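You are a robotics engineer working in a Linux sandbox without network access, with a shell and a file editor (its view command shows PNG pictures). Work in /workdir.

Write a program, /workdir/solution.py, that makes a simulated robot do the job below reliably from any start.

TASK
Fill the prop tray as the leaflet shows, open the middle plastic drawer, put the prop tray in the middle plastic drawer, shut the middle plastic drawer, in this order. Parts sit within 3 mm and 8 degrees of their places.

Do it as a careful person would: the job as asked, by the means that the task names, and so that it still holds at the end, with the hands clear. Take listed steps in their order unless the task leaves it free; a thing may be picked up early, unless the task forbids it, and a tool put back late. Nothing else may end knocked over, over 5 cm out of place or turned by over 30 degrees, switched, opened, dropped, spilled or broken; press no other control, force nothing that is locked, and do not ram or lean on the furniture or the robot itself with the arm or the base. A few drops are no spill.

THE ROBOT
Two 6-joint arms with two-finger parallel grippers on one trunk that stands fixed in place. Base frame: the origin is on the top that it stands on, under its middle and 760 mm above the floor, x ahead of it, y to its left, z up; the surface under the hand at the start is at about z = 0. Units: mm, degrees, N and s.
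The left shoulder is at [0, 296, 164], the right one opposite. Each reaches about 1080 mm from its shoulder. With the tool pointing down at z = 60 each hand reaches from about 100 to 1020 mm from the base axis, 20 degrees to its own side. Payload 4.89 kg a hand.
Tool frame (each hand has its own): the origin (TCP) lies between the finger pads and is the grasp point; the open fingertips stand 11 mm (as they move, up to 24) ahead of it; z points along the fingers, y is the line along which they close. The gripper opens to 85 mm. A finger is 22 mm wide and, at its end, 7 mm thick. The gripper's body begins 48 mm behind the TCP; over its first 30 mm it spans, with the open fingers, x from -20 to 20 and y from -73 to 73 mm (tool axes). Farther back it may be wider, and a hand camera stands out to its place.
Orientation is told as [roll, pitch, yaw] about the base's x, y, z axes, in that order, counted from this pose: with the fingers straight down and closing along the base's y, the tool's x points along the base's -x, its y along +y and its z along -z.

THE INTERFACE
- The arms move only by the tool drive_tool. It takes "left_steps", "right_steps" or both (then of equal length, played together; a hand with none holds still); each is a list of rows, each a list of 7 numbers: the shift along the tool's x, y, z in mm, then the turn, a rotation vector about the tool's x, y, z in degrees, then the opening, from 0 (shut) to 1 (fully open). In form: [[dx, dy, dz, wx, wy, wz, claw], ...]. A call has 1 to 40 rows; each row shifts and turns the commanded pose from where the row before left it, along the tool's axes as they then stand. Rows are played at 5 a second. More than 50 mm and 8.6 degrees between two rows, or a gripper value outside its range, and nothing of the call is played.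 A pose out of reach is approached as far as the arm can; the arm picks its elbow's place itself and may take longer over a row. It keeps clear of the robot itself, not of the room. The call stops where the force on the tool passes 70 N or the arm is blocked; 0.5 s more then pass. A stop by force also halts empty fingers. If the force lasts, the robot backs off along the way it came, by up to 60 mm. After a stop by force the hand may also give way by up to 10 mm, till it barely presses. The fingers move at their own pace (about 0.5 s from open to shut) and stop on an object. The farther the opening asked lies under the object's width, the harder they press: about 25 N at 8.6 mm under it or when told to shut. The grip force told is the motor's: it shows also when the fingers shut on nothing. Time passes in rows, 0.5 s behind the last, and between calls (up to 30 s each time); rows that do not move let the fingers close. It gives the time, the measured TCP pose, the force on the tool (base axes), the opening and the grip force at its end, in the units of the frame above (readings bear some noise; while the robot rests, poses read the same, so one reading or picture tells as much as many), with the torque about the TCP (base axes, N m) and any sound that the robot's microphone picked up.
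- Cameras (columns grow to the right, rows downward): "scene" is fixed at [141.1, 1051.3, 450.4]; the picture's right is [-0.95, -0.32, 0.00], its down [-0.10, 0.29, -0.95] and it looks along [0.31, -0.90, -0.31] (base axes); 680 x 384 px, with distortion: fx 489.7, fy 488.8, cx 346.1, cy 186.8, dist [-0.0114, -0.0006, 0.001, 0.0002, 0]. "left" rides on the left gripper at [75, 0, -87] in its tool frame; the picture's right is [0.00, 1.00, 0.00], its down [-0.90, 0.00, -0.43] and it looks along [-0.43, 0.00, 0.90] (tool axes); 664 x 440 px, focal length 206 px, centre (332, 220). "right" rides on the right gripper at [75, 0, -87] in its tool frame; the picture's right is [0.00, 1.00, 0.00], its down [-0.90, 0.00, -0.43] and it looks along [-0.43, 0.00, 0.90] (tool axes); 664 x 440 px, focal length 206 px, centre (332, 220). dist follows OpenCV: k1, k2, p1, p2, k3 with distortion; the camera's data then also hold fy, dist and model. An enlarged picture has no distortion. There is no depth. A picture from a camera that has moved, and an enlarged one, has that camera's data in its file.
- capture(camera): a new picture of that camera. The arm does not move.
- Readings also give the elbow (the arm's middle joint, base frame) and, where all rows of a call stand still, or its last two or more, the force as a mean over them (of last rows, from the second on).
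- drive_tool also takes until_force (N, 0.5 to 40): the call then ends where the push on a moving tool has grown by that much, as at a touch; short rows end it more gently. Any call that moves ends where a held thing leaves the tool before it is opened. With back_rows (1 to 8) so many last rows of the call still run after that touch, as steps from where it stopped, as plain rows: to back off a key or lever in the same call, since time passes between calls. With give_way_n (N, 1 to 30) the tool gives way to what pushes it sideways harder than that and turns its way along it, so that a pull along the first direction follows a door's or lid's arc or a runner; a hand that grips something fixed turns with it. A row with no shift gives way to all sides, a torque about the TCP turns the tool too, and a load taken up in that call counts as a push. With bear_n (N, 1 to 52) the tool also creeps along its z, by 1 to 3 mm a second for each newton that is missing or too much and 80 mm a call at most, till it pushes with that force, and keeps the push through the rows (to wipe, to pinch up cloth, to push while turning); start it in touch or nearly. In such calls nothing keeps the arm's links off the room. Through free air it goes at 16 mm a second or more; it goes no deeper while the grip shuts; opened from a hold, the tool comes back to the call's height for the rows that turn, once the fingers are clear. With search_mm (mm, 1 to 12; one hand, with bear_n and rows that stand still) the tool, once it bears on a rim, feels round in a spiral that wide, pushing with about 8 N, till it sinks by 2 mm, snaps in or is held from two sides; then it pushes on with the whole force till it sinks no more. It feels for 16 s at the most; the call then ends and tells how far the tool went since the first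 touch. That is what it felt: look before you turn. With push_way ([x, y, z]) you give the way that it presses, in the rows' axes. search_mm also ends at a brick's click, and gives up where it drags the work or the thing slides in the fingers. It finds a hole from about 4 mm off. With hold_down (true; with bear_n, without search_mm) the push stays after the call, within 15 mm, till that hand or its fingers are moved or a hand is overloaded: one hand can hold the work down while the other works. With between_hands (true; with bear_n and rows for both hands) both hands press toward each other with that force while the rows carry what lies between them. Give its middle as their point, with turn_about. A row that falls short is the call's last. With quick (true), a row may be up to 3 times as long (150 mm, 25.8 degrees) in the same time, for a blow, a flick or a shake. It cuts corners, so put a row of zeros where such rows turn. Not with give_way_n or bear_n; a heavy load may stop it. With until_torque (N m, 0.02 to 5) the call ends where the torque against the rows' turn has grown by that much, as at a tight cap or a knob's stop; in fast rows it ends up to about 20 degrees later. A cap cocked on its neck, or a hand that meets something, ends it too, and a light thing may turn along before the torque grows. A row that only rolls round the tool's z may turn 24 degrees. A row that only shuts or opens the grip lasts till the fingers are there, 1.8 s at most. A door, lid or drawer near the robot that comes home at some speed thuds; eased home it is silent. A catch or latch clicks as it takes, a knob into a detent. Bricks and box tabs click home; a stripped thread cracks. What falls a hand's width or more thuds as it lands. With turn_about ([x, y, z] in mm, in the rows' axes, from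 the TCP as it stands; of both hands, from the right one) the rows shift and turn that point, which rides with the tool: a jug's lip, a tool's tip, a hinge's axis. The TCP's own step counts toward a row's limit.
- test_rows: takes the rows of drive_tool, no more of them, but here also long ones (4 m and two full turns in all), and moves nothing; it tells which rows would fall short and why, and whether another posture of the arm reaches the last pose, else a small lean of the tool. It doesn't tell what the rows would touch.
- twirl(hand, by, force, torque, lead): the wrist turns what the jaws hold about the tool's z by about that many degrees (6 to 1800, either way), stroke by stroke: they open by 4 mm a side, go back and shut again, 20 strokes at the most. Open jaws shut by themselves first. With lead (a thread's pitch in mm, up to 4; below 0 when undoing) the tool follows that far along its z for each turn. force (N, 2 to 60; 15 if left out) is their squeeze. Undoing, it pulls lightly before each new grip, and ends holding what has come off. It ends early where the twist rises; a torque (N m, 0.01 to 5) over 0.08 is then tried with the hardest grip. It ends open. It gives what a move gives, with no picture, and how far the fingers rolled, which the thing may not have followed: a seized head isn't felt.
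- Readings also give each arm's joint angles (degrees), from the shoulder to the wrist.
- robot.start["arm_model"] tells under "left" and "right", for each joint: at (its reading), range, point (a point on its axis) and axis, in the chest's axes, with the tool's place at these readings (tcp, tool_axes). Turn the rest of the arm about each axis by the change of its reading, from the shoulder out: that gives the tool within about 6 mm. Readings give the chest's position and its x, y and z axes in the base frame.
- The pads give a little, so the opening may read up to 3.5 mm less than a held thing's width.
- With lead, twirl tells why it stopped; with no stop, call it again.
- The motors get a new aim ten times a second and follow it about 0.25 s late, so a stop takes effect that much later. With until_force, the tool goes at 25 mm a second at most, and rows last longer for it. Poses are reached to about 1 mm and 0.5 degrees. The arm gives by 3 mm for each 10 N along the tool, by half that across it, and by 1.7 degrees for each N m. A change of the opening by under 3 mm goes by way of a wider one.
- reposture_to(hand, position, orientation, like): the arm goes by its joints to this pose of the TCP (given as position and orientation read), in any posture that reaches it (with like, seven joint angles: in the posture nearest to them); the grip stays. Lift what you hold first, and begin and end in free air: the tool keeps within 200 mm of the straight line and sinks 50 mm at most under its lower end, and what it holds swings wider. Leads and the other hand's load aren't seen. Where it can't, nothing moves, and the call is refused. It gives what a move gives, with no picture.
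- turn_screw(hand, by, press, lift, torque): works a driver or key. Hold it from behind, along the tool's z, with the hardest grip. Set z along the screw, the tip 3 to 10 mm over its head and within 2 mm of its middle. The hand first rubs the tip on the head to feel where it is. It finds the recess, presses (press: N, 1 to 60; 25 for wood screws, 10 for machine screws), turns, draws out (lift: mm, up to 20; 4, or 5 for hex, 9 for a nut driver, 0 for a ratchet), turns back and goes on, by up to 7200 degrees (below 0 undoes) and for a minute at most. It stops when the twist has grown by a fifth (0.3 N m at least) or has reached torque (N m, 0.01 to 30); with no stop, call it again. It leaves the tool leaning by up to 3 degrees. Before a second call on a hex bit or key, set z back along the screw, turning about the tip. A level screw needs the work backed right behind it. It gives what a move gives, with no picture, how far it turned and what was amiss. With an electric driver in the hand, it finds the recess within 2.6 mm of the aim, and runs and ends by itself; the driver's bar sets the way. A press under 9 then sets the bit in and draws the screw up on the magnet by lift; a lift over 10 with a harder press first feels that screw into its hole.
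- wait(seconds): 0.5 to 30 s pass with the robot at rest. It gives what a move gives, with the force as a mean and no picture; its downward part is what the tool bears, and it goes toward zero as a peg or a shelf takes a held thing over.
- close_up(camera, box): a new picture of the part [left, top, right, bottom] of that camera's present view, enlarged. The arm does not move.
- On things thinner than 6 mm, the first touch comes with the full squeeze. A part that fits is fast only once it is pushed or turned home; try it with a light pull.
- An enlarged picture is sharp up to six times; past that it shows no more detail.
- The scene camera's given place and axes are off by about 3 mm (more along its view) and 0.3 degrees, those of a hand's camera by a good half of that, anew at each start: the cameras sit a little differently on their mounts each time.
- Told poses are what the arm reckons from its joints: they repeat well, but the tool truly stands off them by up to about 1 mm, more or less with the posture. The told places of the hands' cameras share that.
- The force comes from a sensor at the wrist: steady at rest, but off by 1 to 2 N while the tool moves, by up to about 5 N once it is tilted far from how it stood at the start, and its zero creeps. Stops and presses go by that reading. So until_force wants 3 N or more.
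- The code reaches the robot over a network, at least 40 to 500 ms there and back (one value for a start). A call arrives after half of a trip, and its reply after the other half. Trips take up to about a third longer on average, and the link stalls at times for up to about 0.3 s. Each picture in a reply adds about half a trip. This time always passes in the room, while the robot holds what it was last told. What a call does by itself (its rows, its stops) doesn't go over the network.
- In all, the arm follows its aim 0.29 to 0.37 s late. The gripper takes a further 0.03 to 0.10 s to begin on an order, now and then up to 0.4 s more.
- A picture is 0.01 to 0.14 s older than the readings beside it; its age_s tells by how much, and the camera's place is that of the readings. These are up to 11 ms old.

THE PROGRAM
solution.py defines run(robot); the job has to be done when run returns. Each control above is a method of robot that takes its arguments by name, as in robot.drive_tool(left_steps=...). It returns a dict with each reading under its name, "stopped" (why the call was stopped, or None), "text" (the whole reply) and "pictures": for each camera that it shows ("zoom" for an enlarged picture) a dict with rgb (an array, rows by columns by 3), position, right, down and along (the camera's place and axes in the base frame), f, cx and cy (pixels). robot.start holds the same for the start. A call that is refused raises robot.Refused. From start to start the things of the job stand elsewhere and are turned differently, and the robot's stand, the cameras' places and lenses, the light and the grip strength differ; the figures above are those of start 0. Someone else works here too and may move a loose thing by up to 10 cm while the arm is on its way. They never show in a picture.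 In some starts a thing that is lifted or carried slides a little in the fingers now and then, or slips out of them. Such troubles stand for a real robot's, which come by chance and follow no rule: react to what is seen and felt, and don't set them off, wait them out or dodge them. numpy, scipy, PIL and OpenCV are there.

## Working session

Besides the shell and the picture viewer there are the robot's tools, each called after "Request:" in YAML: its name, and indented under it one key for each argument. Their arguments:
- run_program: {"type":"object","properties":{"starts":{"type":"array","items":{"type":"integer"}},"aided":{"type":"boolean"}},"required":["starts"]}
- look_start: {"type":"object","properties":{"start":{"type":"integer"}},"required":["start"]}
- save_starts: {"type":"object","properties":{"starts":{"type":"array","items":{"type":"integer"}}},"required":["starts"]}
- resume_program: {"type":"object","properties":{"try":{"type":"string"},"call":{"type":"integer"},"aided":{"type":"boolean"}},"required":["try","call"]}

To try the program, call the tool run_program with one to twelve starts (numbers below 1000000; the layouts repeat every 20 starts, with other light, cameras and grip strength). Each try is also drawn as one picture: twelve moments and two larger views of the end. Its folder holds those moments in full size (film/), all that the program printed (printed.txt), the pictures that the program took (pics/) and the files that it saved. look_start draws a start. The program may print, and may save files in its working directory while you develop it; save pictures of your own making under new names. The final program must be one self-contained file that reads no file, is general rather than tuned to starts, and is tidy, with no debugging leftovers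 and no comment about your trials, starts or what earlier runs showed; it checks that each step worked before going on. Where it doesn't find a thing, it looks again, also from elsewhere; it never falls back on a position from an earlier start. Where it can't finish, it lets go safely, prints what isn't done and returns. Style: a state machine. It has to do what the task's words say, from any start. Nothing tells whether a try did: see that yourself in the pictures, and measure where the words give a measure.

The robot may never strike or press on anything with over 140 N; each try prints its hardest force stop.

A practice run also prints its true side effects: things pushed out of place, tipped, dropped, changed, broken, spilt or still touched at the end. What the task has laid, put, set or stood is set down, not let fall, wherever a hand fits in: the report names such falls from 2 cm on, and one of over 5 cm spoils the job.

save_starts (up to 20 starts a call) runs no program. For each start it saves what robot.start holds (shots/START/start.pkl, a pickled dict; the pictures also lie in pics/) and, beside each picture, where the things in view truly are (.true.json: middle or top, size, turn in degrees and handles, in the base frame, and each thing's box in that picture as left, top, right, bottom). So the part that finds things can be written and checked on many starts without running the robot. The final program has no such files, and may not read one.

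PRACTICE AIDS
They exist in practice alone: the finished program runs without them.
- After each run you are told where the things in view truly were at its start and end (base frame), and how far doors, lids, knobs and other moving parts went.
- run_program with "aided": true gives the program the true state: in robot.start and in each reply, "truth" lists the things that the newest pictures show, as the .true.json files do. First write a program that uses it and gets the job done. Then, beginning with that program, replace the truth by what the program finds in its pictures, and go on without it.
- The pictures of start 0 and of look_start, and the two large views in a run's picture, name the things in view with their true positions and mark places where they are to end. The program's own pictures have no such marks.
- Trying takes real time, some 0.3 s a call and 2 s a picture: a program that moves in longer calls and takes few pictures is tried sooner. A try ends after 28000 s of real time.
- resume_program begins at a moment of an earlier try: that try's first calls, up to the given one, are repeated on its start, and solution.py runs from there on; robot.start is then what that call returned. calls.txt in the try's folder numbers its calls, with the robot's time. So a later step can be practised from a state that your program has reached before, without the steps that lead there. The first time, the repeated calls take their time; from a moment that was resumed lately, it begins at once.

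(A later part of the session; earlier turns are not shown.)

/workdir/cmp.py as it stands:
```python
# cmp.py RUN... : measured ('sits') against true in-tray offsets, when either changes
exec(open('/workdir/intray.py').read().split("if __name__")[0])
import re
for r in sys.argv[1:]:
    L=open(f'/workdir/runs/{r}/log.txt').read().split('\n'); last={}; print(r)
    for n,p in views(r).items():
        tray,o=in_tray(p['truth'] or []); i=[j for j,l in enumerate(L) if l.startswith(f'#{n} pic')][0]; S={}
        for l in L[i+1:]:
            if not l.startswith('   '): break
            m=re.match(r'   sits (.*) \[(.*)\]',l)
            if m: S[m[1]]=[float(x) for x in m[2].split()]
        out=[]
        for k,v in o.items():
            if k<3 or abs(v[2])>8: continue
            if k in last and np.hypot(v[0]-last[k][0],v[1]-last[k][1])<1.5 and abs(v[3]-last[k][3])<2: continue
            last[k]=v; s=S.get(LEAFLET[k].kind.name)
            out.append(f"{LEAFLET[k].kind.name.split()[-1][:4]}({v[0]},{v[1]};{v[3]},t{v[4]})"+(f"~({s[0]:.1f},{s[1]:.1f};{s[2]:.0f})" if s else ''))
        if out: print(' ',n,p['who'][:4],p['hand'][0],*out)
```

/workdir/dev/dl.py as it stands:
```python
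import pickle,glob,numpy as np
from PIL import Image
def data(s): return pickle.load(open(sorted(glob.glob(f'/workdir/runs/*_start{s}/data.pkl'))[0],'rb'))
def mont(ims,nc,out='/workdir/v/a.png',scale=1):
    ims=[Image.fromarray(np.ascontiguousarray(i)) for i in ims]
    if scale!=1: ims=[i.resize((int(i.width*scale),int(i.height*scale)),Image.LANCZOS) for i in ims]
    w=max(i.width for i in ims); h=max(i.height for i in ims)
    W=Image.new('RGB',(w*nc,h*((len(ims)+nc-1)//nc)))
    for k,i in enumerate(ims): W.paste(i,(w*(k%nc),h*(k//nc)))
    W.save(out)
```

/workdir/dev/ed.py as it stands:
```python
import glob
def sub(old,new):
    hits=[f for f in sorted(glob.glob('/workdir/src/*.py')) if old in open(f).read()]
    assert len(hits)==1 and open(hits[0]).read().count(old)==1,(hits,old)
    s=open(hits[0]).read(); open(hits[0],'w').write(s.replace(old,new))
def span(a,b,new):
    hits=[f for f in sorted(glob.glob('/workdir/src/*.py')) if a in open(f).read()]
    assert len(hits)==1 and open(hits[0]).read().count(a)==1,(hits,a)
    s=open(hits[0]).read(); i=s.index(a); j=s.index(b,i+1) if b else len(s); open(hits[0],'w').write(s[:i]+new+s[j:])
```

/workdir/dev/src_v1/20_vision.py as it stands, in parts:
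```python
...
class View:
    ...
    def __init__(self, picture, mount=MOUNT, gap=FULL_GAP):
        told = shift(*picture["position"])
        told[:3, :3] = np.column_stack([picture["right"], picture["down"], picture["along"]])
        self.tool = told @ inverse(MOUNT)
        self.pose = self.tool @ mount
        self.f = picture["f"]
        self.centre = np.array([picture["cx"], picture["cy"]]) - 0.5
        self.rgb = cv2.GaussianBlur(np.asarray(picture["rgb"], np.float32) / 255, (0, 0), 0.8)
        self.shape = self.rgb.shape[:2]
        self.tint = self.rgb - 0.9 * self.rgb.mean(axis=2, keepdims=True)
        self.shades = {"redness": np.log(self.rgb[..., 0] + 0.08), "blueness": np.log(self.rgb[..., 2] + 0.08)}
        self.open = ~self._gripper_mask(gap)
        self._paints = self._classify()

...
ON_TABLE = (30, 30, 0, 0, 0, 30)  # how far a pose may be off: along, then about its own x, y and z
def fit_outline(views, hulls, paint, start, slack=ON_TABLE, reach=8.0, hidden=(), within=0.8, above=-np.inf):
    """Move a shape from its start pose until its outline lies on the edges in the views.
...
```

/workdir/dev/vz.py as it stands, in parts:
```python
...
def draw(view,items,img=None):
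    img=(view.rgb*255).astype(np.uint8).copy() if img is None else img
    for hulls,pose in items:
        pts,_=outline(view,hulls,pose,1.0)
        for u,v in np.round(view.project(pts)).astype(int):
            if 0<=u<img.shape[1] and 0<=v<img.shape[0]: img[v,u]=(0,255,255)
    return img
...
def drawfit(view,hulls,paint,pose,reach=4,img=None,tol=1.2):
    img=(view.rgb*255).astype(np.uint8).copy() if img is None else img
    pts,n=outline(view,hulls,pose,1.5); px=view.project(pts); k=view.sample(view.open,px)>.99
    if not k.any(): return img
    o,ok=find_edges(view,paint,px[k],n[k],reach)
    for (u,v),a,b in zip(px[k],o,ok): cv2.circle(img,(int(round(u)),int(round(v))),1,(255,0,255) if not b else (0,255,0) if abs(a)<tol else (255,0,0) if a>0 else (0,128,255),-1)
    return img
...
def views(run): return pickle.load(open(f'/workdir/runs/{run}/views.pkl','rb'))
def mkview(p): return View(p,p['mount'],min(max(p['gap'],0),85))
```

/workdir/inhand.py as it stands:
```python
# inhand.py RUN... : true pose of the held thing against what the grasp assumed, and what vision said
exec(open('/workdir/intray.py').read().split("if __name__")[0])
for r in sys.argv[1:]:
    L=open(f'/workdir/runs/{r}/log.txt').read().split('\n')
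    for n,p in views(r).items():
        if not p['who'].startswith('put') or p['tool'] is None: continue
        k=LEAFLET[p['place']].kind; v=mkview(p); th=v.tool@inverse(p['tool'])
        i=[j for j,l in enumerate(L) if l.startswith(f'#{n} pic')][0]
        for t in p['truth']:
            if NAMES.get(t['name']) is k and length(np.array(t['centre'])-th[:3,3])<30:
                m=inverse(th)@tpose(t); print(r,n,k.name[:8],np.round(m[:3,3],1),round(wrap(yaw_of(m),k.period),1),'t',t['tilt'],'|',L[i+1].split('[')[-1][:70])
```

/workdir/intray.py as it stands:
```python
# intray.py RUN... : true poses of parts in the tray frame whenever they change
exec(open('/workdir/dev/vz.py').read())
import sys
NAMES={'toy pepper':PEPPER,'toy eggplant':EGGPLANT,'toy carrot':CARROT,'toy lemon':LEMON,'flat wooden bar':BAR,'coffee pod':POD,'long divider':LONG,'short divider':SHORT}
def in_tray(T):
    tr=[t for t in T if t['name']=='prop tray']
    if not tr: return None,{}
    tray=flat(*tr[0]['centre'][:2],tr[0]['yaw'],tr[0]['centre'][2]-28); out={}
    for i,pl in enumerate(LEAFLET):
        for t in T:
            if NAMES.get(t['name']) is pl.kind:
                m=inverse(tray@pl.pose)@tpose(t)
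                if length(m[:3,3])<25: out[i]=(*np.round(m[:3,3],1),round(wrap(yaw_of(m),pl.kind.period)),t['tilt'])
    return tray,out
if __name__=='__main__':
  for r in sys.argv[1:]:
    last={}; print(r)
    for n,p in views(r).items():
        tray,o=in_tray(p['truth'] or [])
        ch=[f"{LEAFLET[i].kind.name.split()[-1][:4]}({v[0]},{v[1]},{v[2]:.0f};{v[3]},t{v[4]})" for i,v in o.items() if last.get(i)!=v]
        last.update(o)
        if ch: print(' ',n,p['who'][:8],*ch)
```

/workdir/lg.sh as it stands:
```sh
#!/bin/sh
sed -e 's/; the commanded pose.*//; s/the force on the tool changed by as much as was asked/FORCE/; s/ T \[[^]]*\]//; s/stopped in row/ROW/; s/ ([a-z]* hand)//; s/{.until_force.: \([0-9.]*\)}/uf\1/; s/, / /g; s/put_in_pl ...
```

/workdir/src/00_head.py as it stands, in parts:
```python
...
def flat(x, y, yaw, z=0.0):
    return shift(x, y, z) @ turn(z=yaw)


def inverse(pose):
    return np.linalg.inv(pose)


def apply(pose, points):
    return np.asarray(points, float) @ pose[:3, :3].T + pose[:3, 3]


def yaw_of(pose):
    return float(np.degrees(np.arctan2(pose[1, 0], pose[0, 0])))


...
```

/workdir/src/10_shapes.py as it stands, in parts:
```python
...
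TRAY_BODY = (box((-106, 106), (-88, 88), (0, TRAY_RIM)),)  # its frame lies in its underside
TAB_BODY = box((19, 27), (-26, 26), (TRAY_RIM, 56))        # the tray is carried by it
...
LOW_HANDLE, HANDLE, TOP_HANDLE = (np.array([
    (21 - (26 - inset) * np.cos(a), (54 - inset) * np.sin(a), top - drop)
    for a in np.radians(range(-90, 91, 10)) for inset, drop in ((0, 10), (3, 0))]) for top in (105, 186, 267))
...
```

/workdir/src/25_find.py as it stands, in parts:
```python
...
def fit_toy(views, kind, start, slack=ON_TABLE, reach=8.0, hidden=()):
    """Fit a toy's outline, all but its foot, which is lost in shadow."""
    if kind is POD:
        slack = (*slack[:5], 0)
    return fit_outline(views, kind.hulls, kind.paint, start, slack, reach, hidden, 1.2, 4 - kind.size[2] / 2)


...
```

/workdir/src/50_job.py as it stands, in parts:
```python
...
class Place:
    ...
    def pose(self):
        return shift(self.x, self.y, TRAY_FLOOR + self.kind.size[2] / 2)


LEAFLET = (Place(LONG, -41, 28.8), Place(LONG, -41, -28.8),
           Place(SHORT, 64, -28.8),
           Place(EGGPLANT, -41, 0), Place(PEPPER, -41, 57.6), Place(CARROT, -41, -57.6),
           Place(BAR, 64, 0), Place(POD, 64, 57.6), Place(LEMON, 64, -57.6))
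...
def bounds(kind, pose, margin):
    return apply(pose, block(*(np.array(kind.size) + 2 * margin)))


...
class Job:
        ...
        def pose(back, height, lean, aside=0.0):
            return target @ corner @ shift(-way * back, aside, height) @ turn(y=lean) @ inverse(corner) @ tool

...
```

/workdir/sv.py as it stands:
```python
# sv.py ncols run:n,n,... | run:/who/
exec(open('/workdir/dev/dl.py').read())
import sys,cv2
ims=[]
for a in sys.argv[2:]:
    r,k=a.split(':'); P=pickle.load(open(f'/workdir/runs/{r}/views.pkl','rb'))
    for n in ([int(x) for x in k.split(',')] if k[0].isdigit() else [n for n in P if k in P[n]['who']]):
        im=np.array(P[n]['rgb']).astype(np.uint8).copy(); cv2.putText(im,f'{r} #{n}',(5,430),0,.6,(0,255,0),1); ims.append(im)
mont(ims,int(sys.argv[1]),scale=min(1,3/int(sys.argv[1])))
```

```bash
cd /workdir && for r in 20 24 28 29; do echo == $r; ./lg.sh 015_start$r 170 | grep -A7 -E "^   stowed" | cut -c1-170;  grep -E "^   (cabinet|drawer)" runs/015_start$r/log.txt; done; ./lg.sh 015_start20 150 | grep -B6 -m1 "not where"; python3 cmp.py 015_start{20,21,24,28,29} | cut -c1-260
```

```text
== 20
   stowed 90 [-0.22 -0.25 -7.5 ]
#315 657.9 stow/let_go/grip r n2  [595.9 -358.2 183.0] [0.1 0.0 -64.3] F [-0.4 -0.2 0.9] gap 18.0 0.1 
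#316 660.4 stow/let_go r n8  [595.4 -358.0 232.3] [0.1 0.0 -64.3] F [-0.8 -0.1 0.2] gap 18.0 0.0 
#317 662.1 inspect/go_over_tray/bring/grip r n2  [595.5 -358.0 232.1] [0.1 0.0 -64.3] F [-0.9 0.0 0.2] gap 85.1 0.1 
#318 664.0 inspect/go_over_tray/bring/travel r n5  [636.7 -388.6 280.9] [0.1 0.0 -63.8] F [-1.0 0.4 0.0] gap 85.1 0.1 
#319 pic inspect/locate_tray ('prop tray' [617.0 -348.0 150.0] -154.0 0) ('long divider' [642.0 -305.0 136.0] 26.0 0) ('long divider' [666.0 -357.0 136.0] -154.0 0) ('sho
   tray [ 1.32  0.07 -0.38  0.59  0.49]
#320 pic inspect/locate_tray
   cabinet [ 0.17 -0.08  0.03  0.9 ]
   drawer [ 0.46  0.53 -0.08  0.82]
== 24
   stowed 90 [ 0.18 -0.11 -1.6 ]
#292 584.1 stow/let_go/grip r n2  [579.1 -373.3 176.2] [0.0 0.4 -34.4] F [-0.4 0.2 0.1] gap 18.0 0.1 
#293 586.5 stow/let_go r n8  [579.3 -373.7 225.9] [0.0 0.3 -34.4] F [-0.2 0.6 -0.8] gap 18.0 0.1 
#294 588.5 inspect/go_over_tray/bring/grip r n2  [579.3 -373.7 225.8] [0.0 0.4 -34.4] F [-0.4 0.4 -0.9] gap 85.3 0.2 
#295 590.2 inspect/go_over_tray/bring/travel r n5  [630.0 -380.0 280.8] [0.0 0.4 -34.4] F [-0.4 0.1 -0.6] gap 85.3 0.0 
#296 pic inspect/locate_tray ('prop tray' [593.0 -355.0 150.0] -124.0 0) ('long divider' [592.0 -306.0 136.0] 56.0 0) ('long divider' [639.0 -337.0 136.0] 56.0 0) ('short
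   tray [-0.06  1.18  0.21  0.47  0.49]
#297 pic inspect/locate_tray
   cabinet [-0.28 -0.11  0.07  0.88]
   drawer [ 1.1   0.06 -0.06  0.82]
== 28
   stowed 90 [-0.08  0.12 -8.  ]
#342 756.1 stow/let_go/grip r n2  [604.1 -239.0 183.5] [-0.1 0.1 -60.5] F [0.7 -0.2 -0.3] gap 18.1 0.1 
#343 758.7 stow/let_go r n8  [604.0 -238.9 232.5] [-0.1 0.1 -60.5] F [1.2 0.0 -0.3] gap 18.1 0.1 
#344 760.6 inspect/go_over_tray/bring/grip r n2  [604.0 -238.9 232.4] [-0.1 0.1 -60.5] F [0.8 -0.2 -0.2] gap 84.7 0.1 
#345 762.6 inspect/go_over_tray/bring/travel r n5  [645.2 -268.1 280.8] [-0.1 0.1 -60.9] F [0.2 -0.2 -0.6] gap 84.7 0.1 
#346 pic inspect/locate_tray ('prop tray' [624.0 -227.0 150.0] -150.0 0) ('long divider' [645.0 -183.0 136.0] -150.0 0) ('long divider' [673.0 -231.0 136.0] -150.0 0) ('s
   tray [-0.46 -0.87  0.61  0.52  0.5 ]
#347 pic inspect/locate_tray
   cabinet [-0.23 -0.18 -0.08  0.9 ]
   drawer [-0.72  0.71 -0.14  0.86]
== 29
   stowed 90 [ 0.04 -0.2  -2.1 ]
#318 627.8 stow/let_go/grip r n2  [618.3 -357.9 176.7] [-0.4 0.5 -49.0] F [0.0 -0.3 0.9] gap 18.1 0.1 
#319 630.2 stow/let_go r n8  [618.3 -357.9 226.4] [-0.3 0.5 -49.0] F [0.3 -0.2 0.1] gap 18.1 0.0 
#320 631.7 inspect/go_over_tray/bring/grip r n2  [618.3 -357.9 226.3] [-0.4 0.6 -49.0] F [0.2 -0.2 0.4] gap 85.3 0.0 
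#321 633.5 inspect/go_over_tray/bring/travel r n5  [665.4 -376.3 281.0] [0.0 0.0 -49.0] F [-0.1 0.0 0.7] gap 85.3 0.0 
#322 pic inspect/locate_tray ('prop tray' [635.0 -343.0 150.0] -139.0 0) ('long divider' [648.0 -295.0 136.0] -139.0 0) ('long divider' [685.0 -337.0 136.0] -139.0 0) ('s
   tray [ 0.47 -0.76  0.1   0.71  0.49]
   sits carrot [-1.2  -0.98  2.11  0.96]
   cabinet [ 0.24 -0.63  0.14  0.91]
   drawer [-0.1   0.56 -0.1   0.78]
#219 pic inspect/locate_tray
#220 427.3 inspect/locate_tray/travel l n4  [344.2 8.4 160.3] [0.0 -0.1 -10.7] F [-0.3 -0.6 0.2] gap 85.1 0.1 
#221 pic inspect/locate_tray
   tray [ 0.01 -0.01 -0.03  0.66  0.58]
#222 pic inspect/locate_tray
#223 430.1 inspect/locate_tray/travel l n4  [344.4 8.4 159.4] [0.0 0.0 -10.7] F [-0.2 -0.7 0.1] gap 85.1 0.1 
INSPECT: the tray is not where it was
015_start20
  108 insp r eggp(1.6,-0.9;1,t8)~(1.2,0.2;1)
  129 insp r pepp(0.2,1.2;0,t0)~(-0.5,1.0;1)
  148 insp r carr(-2.0,2.3;0,t7)~(-1.8,1.5;2)
  161 insp r carr(0.4,-0.3;0,t7)~(0.2,-0.5;2)
  180 insp r eggp(1.0,1.4;2,t0)~(1.1,1.8;2) carr(0.7,2.9;0,t15)~(0.1,1.6;3) bar(0.9,1.4;-1,t0)~(0.9,0.9;-1)
  215 insp l pod(-3.1,1.1;0,t0)
  252 insp r pod(-1.1,1.5;0,t0)~(-0.7,0.8;-0)
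  271 insp r lemo(-1.0,0.6;2,t0)~(-2.2,-0.0;2)
  285 insp r lemo(1.0,1.0;1,t0)~(0.0,1.0;1)
015_start21
  110 insp l eggp(-0.4,-0.2;-1,t0)~(-0.6,-0.3;-1)
  130 insp r pepp(-0.4,-0.3;0,t0)~(-0.1,-0.7;0)
  149 insp r carr(-1.6,-1.0;0,t0)~(-2.4,-1.5;-0)
  162 insp r carr(0.7,0.7;-1,t0)~(0.1,0.8;-1)
  181 insp r bar(-0.1,2.1;1,t0)~(-0.3,2.0;0)
  239 insp r pod(-0.3,0.1;0,t0)~(-0.1,-1.1;0)
  259 insp l lemo(-0.2,1.2;0,t0)~(-0.4,0.5;-0)
015_start24
  108 insp r eggp(-0.8,0.8;0,t0)~(-1.4,-0.2;1)
  128 insp l pepp(0.4,-0.2;-1,t0)~(0.1,-0.4;-0)
  148 insp r carr(-2.1,-1.1;-1,t0)~(-2.9,-1.6;-0)
  161 insp r carr(0.1,-0.5;-1,t0)~(-0.5,-1.1;-0)
  180 insp r eggp(-1.0,-4.2;1,t15)~(-1.5,-3.5;-1) carr(0.1,-7.5;0,t20)~(-0.3,-7.3;-5) bar(1.1,-0.6;0,t0)~(0.8,-1.0;0)
  193 insp r eggp(-0.1,-0.7;1,t15)~(0.2,0.6;-1)
  206 insp r carr(-0.3,-1.1;0,t22)~(0.2,0.6;-4)
  226 insp l pod(-0.8,0.7;0,t0)~(0.1,0.5;-0)
  245 insp l lemo(-0.6,-2.4;0,t0)~(0.1,-2.0;0)
  259 insp l lemo(0.2,-0.3;0,t0)~(0.2,0.1;0)
  296 insp r bar(0.4,-2.4;0,t0)
015_start28
  108 insp r eggp(-0.7,-2.2;0,t8)~(-0.7,-2.1;-1)
  121 insp r eggp(0.3,0.5;0,t15)~(-0.3,1.2;-1)
  154 insp r pepp(-0.3,0.7;1,t0)~(-0.2,0.9;1)
  175 insp l carr(-1.0,-0.5;0,t0)~(-1.6,-1.3;-0)
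  188 insp l carr(0.4,1.2;0,t0)~(-0.1,1.3;-0)
  207 insp l eggp(-0.5,-7.5;-1,t45)~(-0.8,-6.0;-5) carr(0.0,-7.7;-1,t29)~(-0.0,-6.8;-6) bar(0.5,0.2;0,t0)~(-0.2,0.7;0)
  221 insp l eggp(-0.4,-5.3;2,t52)~(-0.8,-3.2;-3)
  234 insp l eggp(0.7,-0.4;0,t60)~(0.3,0.9;-5)
  247 insp l carr(-1.1,-2.7;2,t36)~(-1.2,-1.2;-5)
  266 insp l pod(-0.1,0.4;0,t0)~(-0.2,-0.1;-0)
  279 insp l carr(0.8,0.3;3,t36)~(-0.1,2.3;-5)
  298 insp l lemo(0.2,1.9;0,t0)~(-0.3,2.0;0)
  346 insp r pod(1.2,-0.6;0,t0)
015_start29
  109 insp l eggp(-1.4,-0.5;1,t0)~(-1.5,-1.3;1)
  122 insp l eggp(0.6,-3.0;0,t8)~(-0.2,-2.8;-0)
  135 insp l eggp(0.5,0.2;0,t8)~(-0.4,0.4;-0)
  155 insp r pepp(0.8,0.1;0,t0)~(-0.2,-0.4;0)
  175 insp l carr(-3.3,1.0;0,t0)~(-3.2,0.6;0)
  188 insp l carr(0.2,0.2;0,t0)~(0.4,-0.2;0)
  208 insp r eggp(-0.5,3.0;0,t0)~(-0.3,2.0;0) carr(-0.8,3.0;0,t7)~(0.1,1.9;2) bar(0.8,0.2;0,t0)~(1.2,0.0;0)
  221 insp r eggp(-0.1,-1.1;-1,t0)~(0.1,-1.5;-1)
  234 insp r carr(0.2,0.2;0,t7)~(0.3,-1.4;2)
  253 insp r pod(0.2,-0.2;0,t0)~(0.3,0.7;-0)
  273 insp l lemo(1.1,1.5;4,t0)~(1.4,1.4;4)
  286 insp l lemo(-0.4,-0.1;4,t0)~(0.1,0.1;4)
```

```bash
cd /workdir && ./lg.sh 015_start28 175 | sed -n '/^#158 /,/^#176 /p;/^#194 /,/^#207 /p' | grep -v sits; ./lg.sh 015_start28 175 | sed -n '/^#324 /,/^#342 /p'; python3 sv.py 3 015_start28:207,279,346 015_start20:218,319 015_start24:296
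```

```text
#158 pic pick/sight
#159 337.6 pick l n4  [404.3 297.1 90.3] [-0.1 -0.2 -0.6] F [0.6 0.2 0.3] gap 60.0 0.1 
#160 340.8 pick/feel_to l n11 uf5.0 [404.0 298.8 39.6] [0.3 0.1 -0.6] F [0.2 0.6 -0.1] gap 60.0 0.1 
#161 342.7 pick/grip l n2  [403.8 298.7 39.7] [0.2 0.5 -0.6] F [0.5 0.3 0.7] gap 39.5 44.1 
#162 344.1 pick l n2  [404.2 298.5 51.5] [0.2 0.4 -0.6] F [0.6 0.7 -1.0] gap 39.5 43.4 
#163 345.9 pick l n4  [404.6 298.1 109.6] [0.2 0.5 -0.6] F [0.1 0.2 -1.3] gap 39.5 43.5 
#164 349.4 put l n12  [318.8 42.0 160.1] [0.0 0.1 66.0] F [0.8 0.7 -0.4] gap 39.5 44.1 
#165 pic put/locate_tray ('toy carrot' [325.0 57.0 140.0] -115.0 2)
   tray [-1.16  0.58 -0.08  0.99  0.69]
#166 352.4 put l n6  [259.6 47.7 105.7] [0.2 0.4 66.4] F [0.7 -0.3 -0.1] gap 39.5 44.1 
#167 pic put ('toy carrot' [266.0 62.0 86.0] -114.0 2)
   held carrot [-0.2  -0.86 -0.26 -0.    0.83 -0.53  0.96  0.73]
#168 355.5 put/come_down/feel_to l n7 uf5.0 [260.1 47.7 73.9] [-0.1 0.7 65.9] F [0.2 0.5 -0.2] gap 39.5 43.0 
#169 357.4 put/come_down/feel_to l n4 uf5.0 [259.7 47.7 55.6] [0.3 0.4 66.4] F [0.4 0.4 -0.2] gap 39.5 43.8 
#170 359.8 put/set_down l n7 uf3 [259.0 47.1 48.0] [0.3 0.4 66.4] F [-0.3 0.2 -0.7] gap 39.5 43.8 
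   set [-0.63 -0.48  0.56]
#171 361.5 put/set_down/let_go/grip l n2  [259.0 47.1 48.0] [0.3 0.4 65.9] F [0.0 -0.1 -0.7] gap 42.8 0.0 
#172 364.1 put/set_down/let_go l n8  [259.7 47.6 97.7] [0.3 0.5 65.9] F [0.8 0.7 -1.4] gap 42.8 0.0 
#173 365.8 inspect/go_over_tray/bring/grip l n2  [259.7 47.7 97.6] [0.3 0.4 65.9] F [0.7 0.6 -1.2] gap 84.7 0.1 
#174 368.0 inspect/go_over_tray/bring/travel l n6  [321.5 42.6 160.2] [0.0 0.1 65.9] F [-0.1 -0.1 -0.5] gap 84.7 0.1 
#175 pic inspect/locate_tray ('toy carrot' [266.0 63.0 24.0] -114.0 0)
   tray [ 0.06 -0.23  0.01  1.    0.8 ]
ADJUST: carrot [-1.6 -1.3 -0.3]
#176 370.5 adjust/bring/grip l n2  [321.5 42.6 160.2] [0.0 0.1 65.9] F [0.2 -0.2 -0.5] gap 46.7 0.1 
#194 410.9 pick l n2  [587.2 -165.9 45.8] [-0.2 0.1 165.9] F [0.4 1.1 -1.0] gap 31.9 44.2 
#195 412.9 pick l n5  [587.6 -165.5 109.7] [0.2 -0.2 165.9] F [0.5 0.3 -0.3] gap 31.9 43.8 
#196 416.8 put l n14  [284.7 -40.1 158.5] [0.4 0.1 -113.6] F [1.1 -0.5 -0.8] gap 31.9 43.4 
#197 pic put/locate_tray ('flat wooden bar' [284.0 -41.0 132.0] 66.0 1)
   tray [-0.01 -0.84  0.01  1.    0.46]
#198 419.6 put l n5  [276.2 -57.2 100.8] [-0.2 0.0 -113.6] F [0.4 0.7 -0.4] gap 31.9 44.4 
#199 pic put ('flat wooden bar' [276.0 -58.0 74.0] 66.0 0)
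   held wooden bar [ 1.29  0.39 -1.27 -0.   -0.04 -0.04  1.    0.46]
#200 422.6 put/come_down/feel_to l n7 uf5.0 [276.8 -58.0 69.0] [-0.2 0.0 -113.6] F [-0.2 0.3 -1.0] gap 31.9 44.1 
#201 424.5 put/come_down/feel_to l n4 uf5.0 [276.7 -56.8 51.8] [-0.7 0.3 -114.1] F [0.2 0.3 0.0] gap 31.9 43.9 
#202 427.1 put/set_down l n8 uf3 [276.9 -57.1 42.4] [-0.3 0.0 -113.6] F [0.7 0.2 -0.3] gap 31.9 44.0 
   set [ 0.07  0.19 -0.53]
#203 429.0 put/set_down/let_go/grip l n2  [277.7 -57.6 44.4] [0.2 0.0 -113.6] F [-0.2 1.8 3.2] gap 35.5 0.1 
#204 431.6 put/set_down/let_go l n8  [276.3 -57.5 92.5] [0.0 -0.1 -113.6] F [0.6 1.0 -0.7] gap 35.5 0.0 
#205 433.4 inspect/go_over_tray/bring/grip l n2  [276.4 -57.5 92.4] [0.0 0.0 -113.6] F [0.2 0.9 -0.5] gap 85.1 0.0 
#206 435.5 inspect/go_over_tray/bring/travel l n5  [284.3 -39.5 160.1] [0.0 -0.1 -113.6] F [-0.3 0.1 -0.9] gap 85.1 0.1 
#207 pic inspect/locate_tray ('prop tray' [300.0 2.0 28.0] -114.0 0) ('long divider' [291.0 51.0 14.0] -114.0 0) ('long divider' [342.0 28.0 14.0] -114.0 0) ('short divider' [
#324 694.1 stow/locate_drawer/hover/bring/park/travel l n31  [380.1 429.6 401.1] [0.0 0.2 -0.1] F [1.0 0.0 -0.3] gap 38.4 0.0 
#325 697.4 stow/locate_drawer/hover/bring/travel r n11  [618.8 -221.8 330.0] [-0.1 0.2 -60.9] F [0.5 -0.1 -0.4] gap 85.1 0.1 
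#326 pic stow/locate_drawer ('middle plastic drawer' [647.0 -273.0 136.0] 203.7 None)
   drawer [-0.72  0.71 -0.14  0.86]
#327 702.0 stow/bring/travel r n14  [340.9 -17.8 159.5] [-0.1 0.2 -23.6] F [1.0 0.3 -0.1] gap 85.1 0.1 
#328 pic stow/locate_tray
   tray [ 0.3   0.16 -0.02  1.    0.5 ]
#329 705.2 stow r n7  [292.0 -19.5 94.1] [0.1 -0.2 -24.2] F [0.6 0.0 -0.4] gap 19.9 0.0 
#330 707.2 stow/come_down/feel_to r n5 uf5.0 [291.2 -20.1 69.6] [0.1 -0.1 -23.7] F [0.6 0.3 -0.4] gap 19.9 0.1 
#331 709.0 stow/come_down/feel_to r n4 uf5.0 [291.4 -18.7 54.8] [0.0 -0.1 -23.7] F [1.0 0.5 0.2] gap 19.9 0.1 
#332 710.7 stow/grip r n2  [291.5 -18.6 55.0] [-0.1 0.1 -23.7] F [1.1 -0.6 1.4] gap 6.1 42.9 
#333 716.5 stow/glide r n24  [291.3 -20.0 157.0] [-0.1 -0.1 -24.2] F [0.7 0.0 -3.2] gap 6.1 42.6 
#334 722.4 stow/glide r n24  [291.4 -18.5 262.3] [-0.2 -0.1 -23.7] F [0.7 0.2 -3.7] gap 6.1 42.8 
#335 729.4 stow/glide r n30  [405.3 -58.6 261.7] [0.1 0.1 -36.8] F [0.0 -0.2 -2.7] gap 6.1 43.0 
#336 736.5 stow/glide r n30  [505.0 -126.6 262.7] [0.0 0.1 -49.2] F [0.5 -0.2 -3.2] gap 6.1 43.2 
#337 743.5 stow/glide r n30  [589.8 -215.2 262.0] [-0.1 -0.1 -61.4] F [0.6 -0.4 -3.5] gap 6.1 43.4 
#338 745.3 stow/glide r n4  [589.4 -215.0 260.7] [0.3 -0.1 -60.9] F [0.8 -0.1 -3.0] gap 6.1 43.3 
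#339 748.3 stow/glide r n10 uf5 [603.6 -239.1 246.6] [-0.2 0.4 -60.9] F [0.3 0.0 -3.3] gap 6.1 42.9 
#340 752.6 stow/glide r n16 uf5 [604.3 -239.1 184.0] [-0.2 0.0 -60.4] F [0.6 0.4 -2.9] gap 6.1 43.0 
#341 754.5 stow r n15 uf4 [604.1 -239.0 183.5] [-0.1 0.1 -60.5] F [0.8 -0.1 -2.1] gap 6.1 42.6 ROW 5: FORCE
   stowed 90 [-0.08  0.12 -8.  ]
#342 756.1 stow/let_go/grip r n2  [604.1 -239.0 183.5] [-0.1 0.1 -60.5] F [0.7 -0.2 -0.3] gap 18.1 0.1 
```

View /workdir/v/a.png

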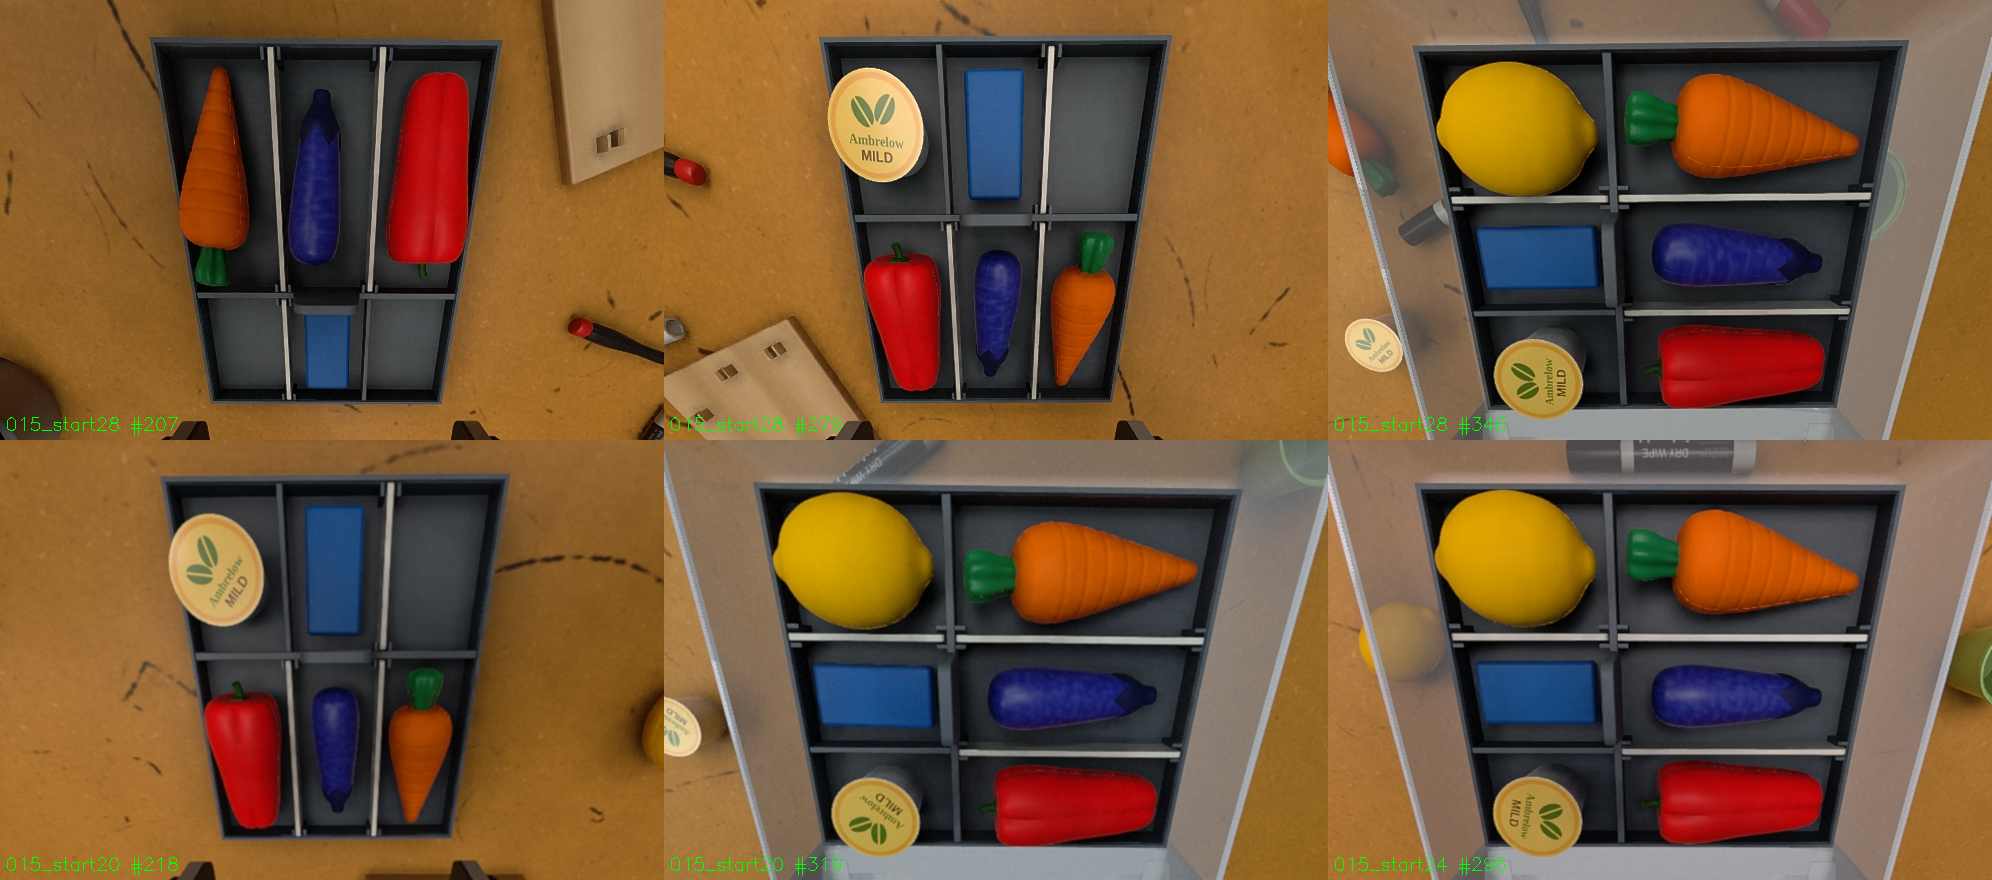

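```bash
cd /workdir && cat > /tmp/e.py <<'EOF'
exec(open('/workdir/dev/ed.py').read())
sub('''        self.shades = {"redness": np.log(self.rgb[..., 0] + 0.08), "blueness": np.log(self.rgb[..., 2] + 0.08)}
''','''        red, _, blue = cv2.split(self.rgb)
        self.shades = {"redness": np.log(red + 0.08), "blueness": np.log(blue + 0.08), "coolness": 2 * (blue - red)}
''')
EOF
python3 /tmp/e.py
cat > dev/t29.py <<'EOF'
exec(open('/workdir/dev/opt.py').read())
import collections
R=collections.defaultdict(list); ims=[]
for r in ['015_start%d'%s for s in (20,21,24,28,29)]:
    dn=0
    for n,p in views(r).items():
        if not p['who'].startswith('inspect/locate') or p['f']<210: continue
        tray,o=in_tray(p['truth'])
        if tray is None: continue
        ind=tray[2,3]>50
        dn+=ind
        if dn>1: continue
        v=mkview(p); hid=[bounds(LEAFLET[i].kind,tray@LEAFLET[i].pose,0) for i in o if LEAFLET[i].kind.size[2]>35]
        hid=[apply(tray@LEAFLET[i].pose,LEAFLET[i].kind.points*1.1) for i in (range(9) if ind else o) if LEAFLET[i].kind.size[2]>35]
        if ind: hid+=[apply(p['cabinet'],TOP_HANDLE)]
        for paint in ('slate','coolness'):
            f=fit_outline([v],TRAY_BODY,paint,tray@flat(3,-3,1),ON_TABLE,12,hid,above=21); m=inverse(tray)@f.pose
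            R[r,ind,paint].append((*m[:2,3],yaw_of(m),f.support))
        if ind:
            ims.append(drawfit(v,TRAY_BODY,'coolness',f.pose))
            for i in range(3,9):
                pl=LEAFLET[i]; g=fit_toy([v],pl.kind,f.pose@pl.pose,reach=12,hidden=[apply(f.pose,TAB_BODY),hid[-1]]); m=inverse(f.pose@pl.pose)@g.pose
                print('   ',pl.kind.name,np.round([*m[:2,3],yaw_of(m),g.support],1),[float(a) for a in o.get(i,())],end=';')
                draw(v,[(pl.kind.hulls,g.pose)],ims[-1])
            print()
for k,E in R.items(): print(k,len(E),np.mean(E,0),np.std(E,0)[:3],np.min(E,0)[3].round(2))
mont(ims,2)
EOF
python3 dev/t29.py; ./lg.sh 015_start22 150 | grep -B14 -A1 -m1 "^SET_AS"; python3 inhand.py 015_start20 015_start28 | awk 'NR%2==0' | cut -c10-70
```

```text
    eggplant [ 0.4 -0.4  1.4  1. ] [1.2, 0.5, 0.5, 1.0, 0.0];    pepper [-0.4  0.8  0.5  1. ] [0.6, 1.0, 0.5, 0.0, 0.0];    carrot [-0.3  1.5  3.1  1. ] [-0.1, 3.1, 0.0, 0.0, 15.0];    wooden bar [ 1.3  0.6 -0.9  1. ] [0.8, 0.6, 0.5, -1.0, 0.0];    coffee pod [-0.6  1.1  0.   1. ] [0.3, 1.2, 1.0, 0.0, 0.0];    lemon [0.  0.4 0.5 1. ] [0.5, 0.5, 0.5, 0.0, 0.0];
    eggplant [ 0.3  0.3 -0.5  1. ] [-0.0, 0.1, 0.5, 0.0, 15.0];    pepper [-0.  -1.  -0.4  1. ] [0.2, -0.7, 0.5, -1.0, 0.0];    carrot [-0.1  0.6 -4.7  1. ] [-0.6, -0.6, 0.0, 0.0, 22.0];    wooden bar [ 0.7 -1.3  0.1  1. ] [0.4, -2.4, 0.5, 0.0, 0.0];    coffee pod [-0.   0.  -0.   0.4] [-0.2, -0.1, 1.0, 0.0, 0.0];    lemon [-0.2 -0.3 -0.6  0.9] [-0.4, -0.9, 0.5, -1.0, 0.0];
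    eggplant [ 0.6  0.9 -4.4  1. ] [1.1, -1.2, -0.5, -1.0, 60.0];    pepper [0.4 0.9 0.4 1. ] [1.1, 1.2, 0.5, 0.0, 0.0];    carrot [ 0.4  2.5 -4.8  1. ] [-0.1, 0.5, 0.0, 2.0, 36.0];    wooden bar [0.8 0.4 0.4 1. ] [0.5, -0.3, 0.5, 0.0, 0.0];    coffee pod [0.7 0.1 0.  0.9] [1.2, -0.6, 1.0, 0.0, 0.0];    lemon [-0.3  3.1  0.5  0.9] [-1.0, 2.7, 0.5, 0.0, 7.0];
    eggplant [ 0.1 -0.9 -0.1  1. ] [-0.8, -0.8, 0.5, -1.0, 0.0];    pepper [-0.2 -0.  -0.1  0.9] [-0.6, -0.3, 0.5, 0.0, 0.0];    carrot [ 0.4 -1.1  2.   1. ] [-0.3, -0.6, 0.0, 0.0, 7.0];    wooden bar [1.2 0.6 0.7 1. ] [-0.2, 0.2, 0.5, 0.0, 0.0];    coffee pod [1.1 0.8 0.  0.6] [-0.7, -0.0, 1.0, 0.0, 0.0];    lemon [0.5 0.2 4.1 0.8] [-0.4, -0.3, 0.5, 4.0, 0.0];
('015_start20', np.False_, 'slate') 16 [-1.37  1.01  0.22  0.92] [1.67 1.01 0.33] 0.57
('015_start20', np.False_, 'coolness') 16 [-1.37  1.    0.22  0.92] [1.67 1.01 0.33] 0.58
('015_start20', np.True_, 'slate') 1 [ 0.75  0.21 -0.43  0.81] [0. 0. 0.] 0.81
('015_start20', np.True_, 'coolness') 1 [ 0.68  0.24 -0.42  0.86] [0. 0. 0.] 0.86
('015_start21', np.False_, 'slate') 16 [-0.04 -0.21  0.34  1.  ] [0.74 0.43 0.08] 0.99
('015_start21', np.False_, 'coolness') 16 [-0.04 -0.23  0.35  1.  ] [0.73 0.44 0.08] 1.0
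('015_start24', np.False_, 'slate') 13 [ 0.11 -0.74 -0.05  0.99] [0.32 0.4  0.2 ] 0.97
('015_start24', np.False_, 'coolness') 13 [ 0.1  -0.75 -0.05  1.  ] [0.32 0.4  0.2 ] 0.98
('015_start24', np.True_, 'slate') 1 [ 0.28  0.43 -0.5   0.57] [0. 0. 0.] 0.57
('015_start24', np.True_, 'coolness') 1 [ 0.21  0.49 -0.49  0.88] [0. 0. 0.] 0.88
('015_start28', np.False_, 'slate') 16 [-0.27  0.33  0.15  0.99] [0.35 0.46 0.1 ] 0.96
('015_start28', np.False_, 'coolness') 16 [-0.27  0.33  0.15  1.  ] [0.35 0.46 0.1 ] 0.98
('015_start28', np.True_, 'slate') 1 [-0.24  0.45 -0.38  0.8 ] [0. 0. 0.] 0.8
('015_start28', np.True_, 'coolness') 1 [-0.23  0.44 -0.37  0.89] [0. 0. 0.] 0.89
('015_start29', np.False_, 'slate') 15 [ 0.19  0.74 -0.09  1.  ] [0.34 0.46 0.16] 0.99
('015_start29', np.False_, 'coolness') 15 [ 0.19  0.75 -0.09  1.  ] [0.34 0.46 0.16] 1.0
('015_start29', np.True_, 'slate') 1 [-1.62 -0.24  0.11  0.85] [0. 0. 0.] 0.85
('015_start29', np.True_, 'coolness') 1 [-1.7  -0.22  0.09  0.97] [0. 0. 0.] 0.97
#222 399.1 set_aside/set_down r n10 uf3 [385.1 209.8 31.0] [0.3 0.0 104.2] F [0.1 0.1 -0.1] gap 2.9 35.9 
   set [ 0.1  -0.33  0.3 ]
#223 400.8 set_aside/set_down/let_go/grip r n2  [385.1 209.8 31.1] [0.3 0.0 104.2] F [0.3 0.4 -0.1] gap 5.8 0.1 
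#224 403.1 set_aside/set_down/let_go r n8  [384.8 209.6 81.2] [0.3 0.0 104.2] F [0.2 0.1 -0.5] gap 5.8 0.1 
   grasp long divider right 111 False 23 [385. 210.  10.]
#225 404.8 pick/bring/grip r n2  [384.8 209.6 81.0] [0.3 0.0 104.2] F [0.2 -0.2 -0.5] gap 85.1 0.1 
#226 406.3 pick/bring/travel r n4  [385.2 210.0 100.5] [-0.2 0.0 104.2] F [0.0 0.0 -0.5] gap 85.1 0.0 
#227 pic pick/sight
#228 408.0 pick r n4  [385.2 209.5 89.7] [-0.2 0.0 104.2] F [0.1 0.2 0.3] gap 22.7 0.2 
#229 411.1 pick/feel_to r n12 uf5.0 [385.2 209.7 30.5] [0.3 0.0 104.2] F [0.2 -0.2 0.1] gap 22.7 0.0 
#230 412.6 pick/grip r n2  [385.2 209.7 30.7] [0.3 0.0 104.2] F [0.3 -0.1 0.3] gap 2.9 35.7 
#231 413.9 pick r n3  [385.3 209.8 43.4] [0.3 0.0 104.2] F [0.3 0.0 -0.8] gap 2.9 35.5 
#232 415.6 pick r n5  [385.4 209.7 109.4] [0.3 0.0 104.2] F [0.3 0.3 -0.4] gap 0.0 32.7 
#233 416.4 set_aside/travel r n4  [385.4 209.6 109.3] [0.3 0.0 104.2] F [0.3 0.7 -0.2] gap 0.0 33.1 ROW 1: the held thing left the tool
SET_ASIDE: ROW 1: the held thing left the tool
#234 pic recover
20 28 long div [ 1.8  0.9 -0.5] 0.4 t 0 |  1.56 -0.17 -0.    
20 52 long div [2.3 0.6 0.3] -0.3 t 0 |  1.5   0.44  0.    0.
20 76 short di [1.6 0.1 0.9] -0.3 t 0 |  1.76  0.34 -0.   -0.
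20 100 eggplant [1.7 0.2 0.9] 1.0 t 2 |  1.41  0.87 -0.28  0.
20 121 pepper [ 1.1 -0.3  0.3] 1.2 t 1 | -0.23 -0.5  -0.19 -0
20 140 carrot [ 0.7 -0.7  1. ] 0.1 t 4 |  0.2  -0.4   1.85  0
20 172 wooden b [ 2.5 -0.9 -0. ] 0.1 t 0 |  2.59  0.09 -0.83 
20 206 coffee p [-2.2  0.4 -2.8] -0.0 t 0 | -0.2   2.9  -1.25
20 263 lemon [ 3.5 -1.2  0.6] -0.4 t 1 |  3.22 -0.57 -1.24  0
28 28 long div [1.2 0.1 0.4] -0.0 t 0 |  1.55 -0.54  0.    0.
28 52 long div [-0.6  0.2 -0. ] -0.2 t 1 |  0.41  0.11  0.   
28 76 short di [-0.5  0.1 -0.4] -0.2 t 0 |  0.85 -0.05  0.   
28 100 eggplant [-0.6  0.6  0.5] 0.6 t 1 | -0.31  0.15  0.04 
28 146 pepper [-0.9  0.2 -0.5] 0.5 t 1 | -1.24  0.04  0.04 -0
28 167 carrot [ 0.8 -0.6 -0.8] -0.5 t 2 | -0.2  -0.86 -0.26 -
28 199 wooden b [ 1.3  0.4 -0.5] -0.4 t 0 |  1.29  0.39 -1.27
28 258 coffee p [0.1 0.9 0.2] -0.3 t 0 | -0.07 -0.46 -2.25 -0
28 290 lemon [ 0.5  0.6 -0.6] -0.1 t 1 | -0.52  0.29 -1.32 -0
```

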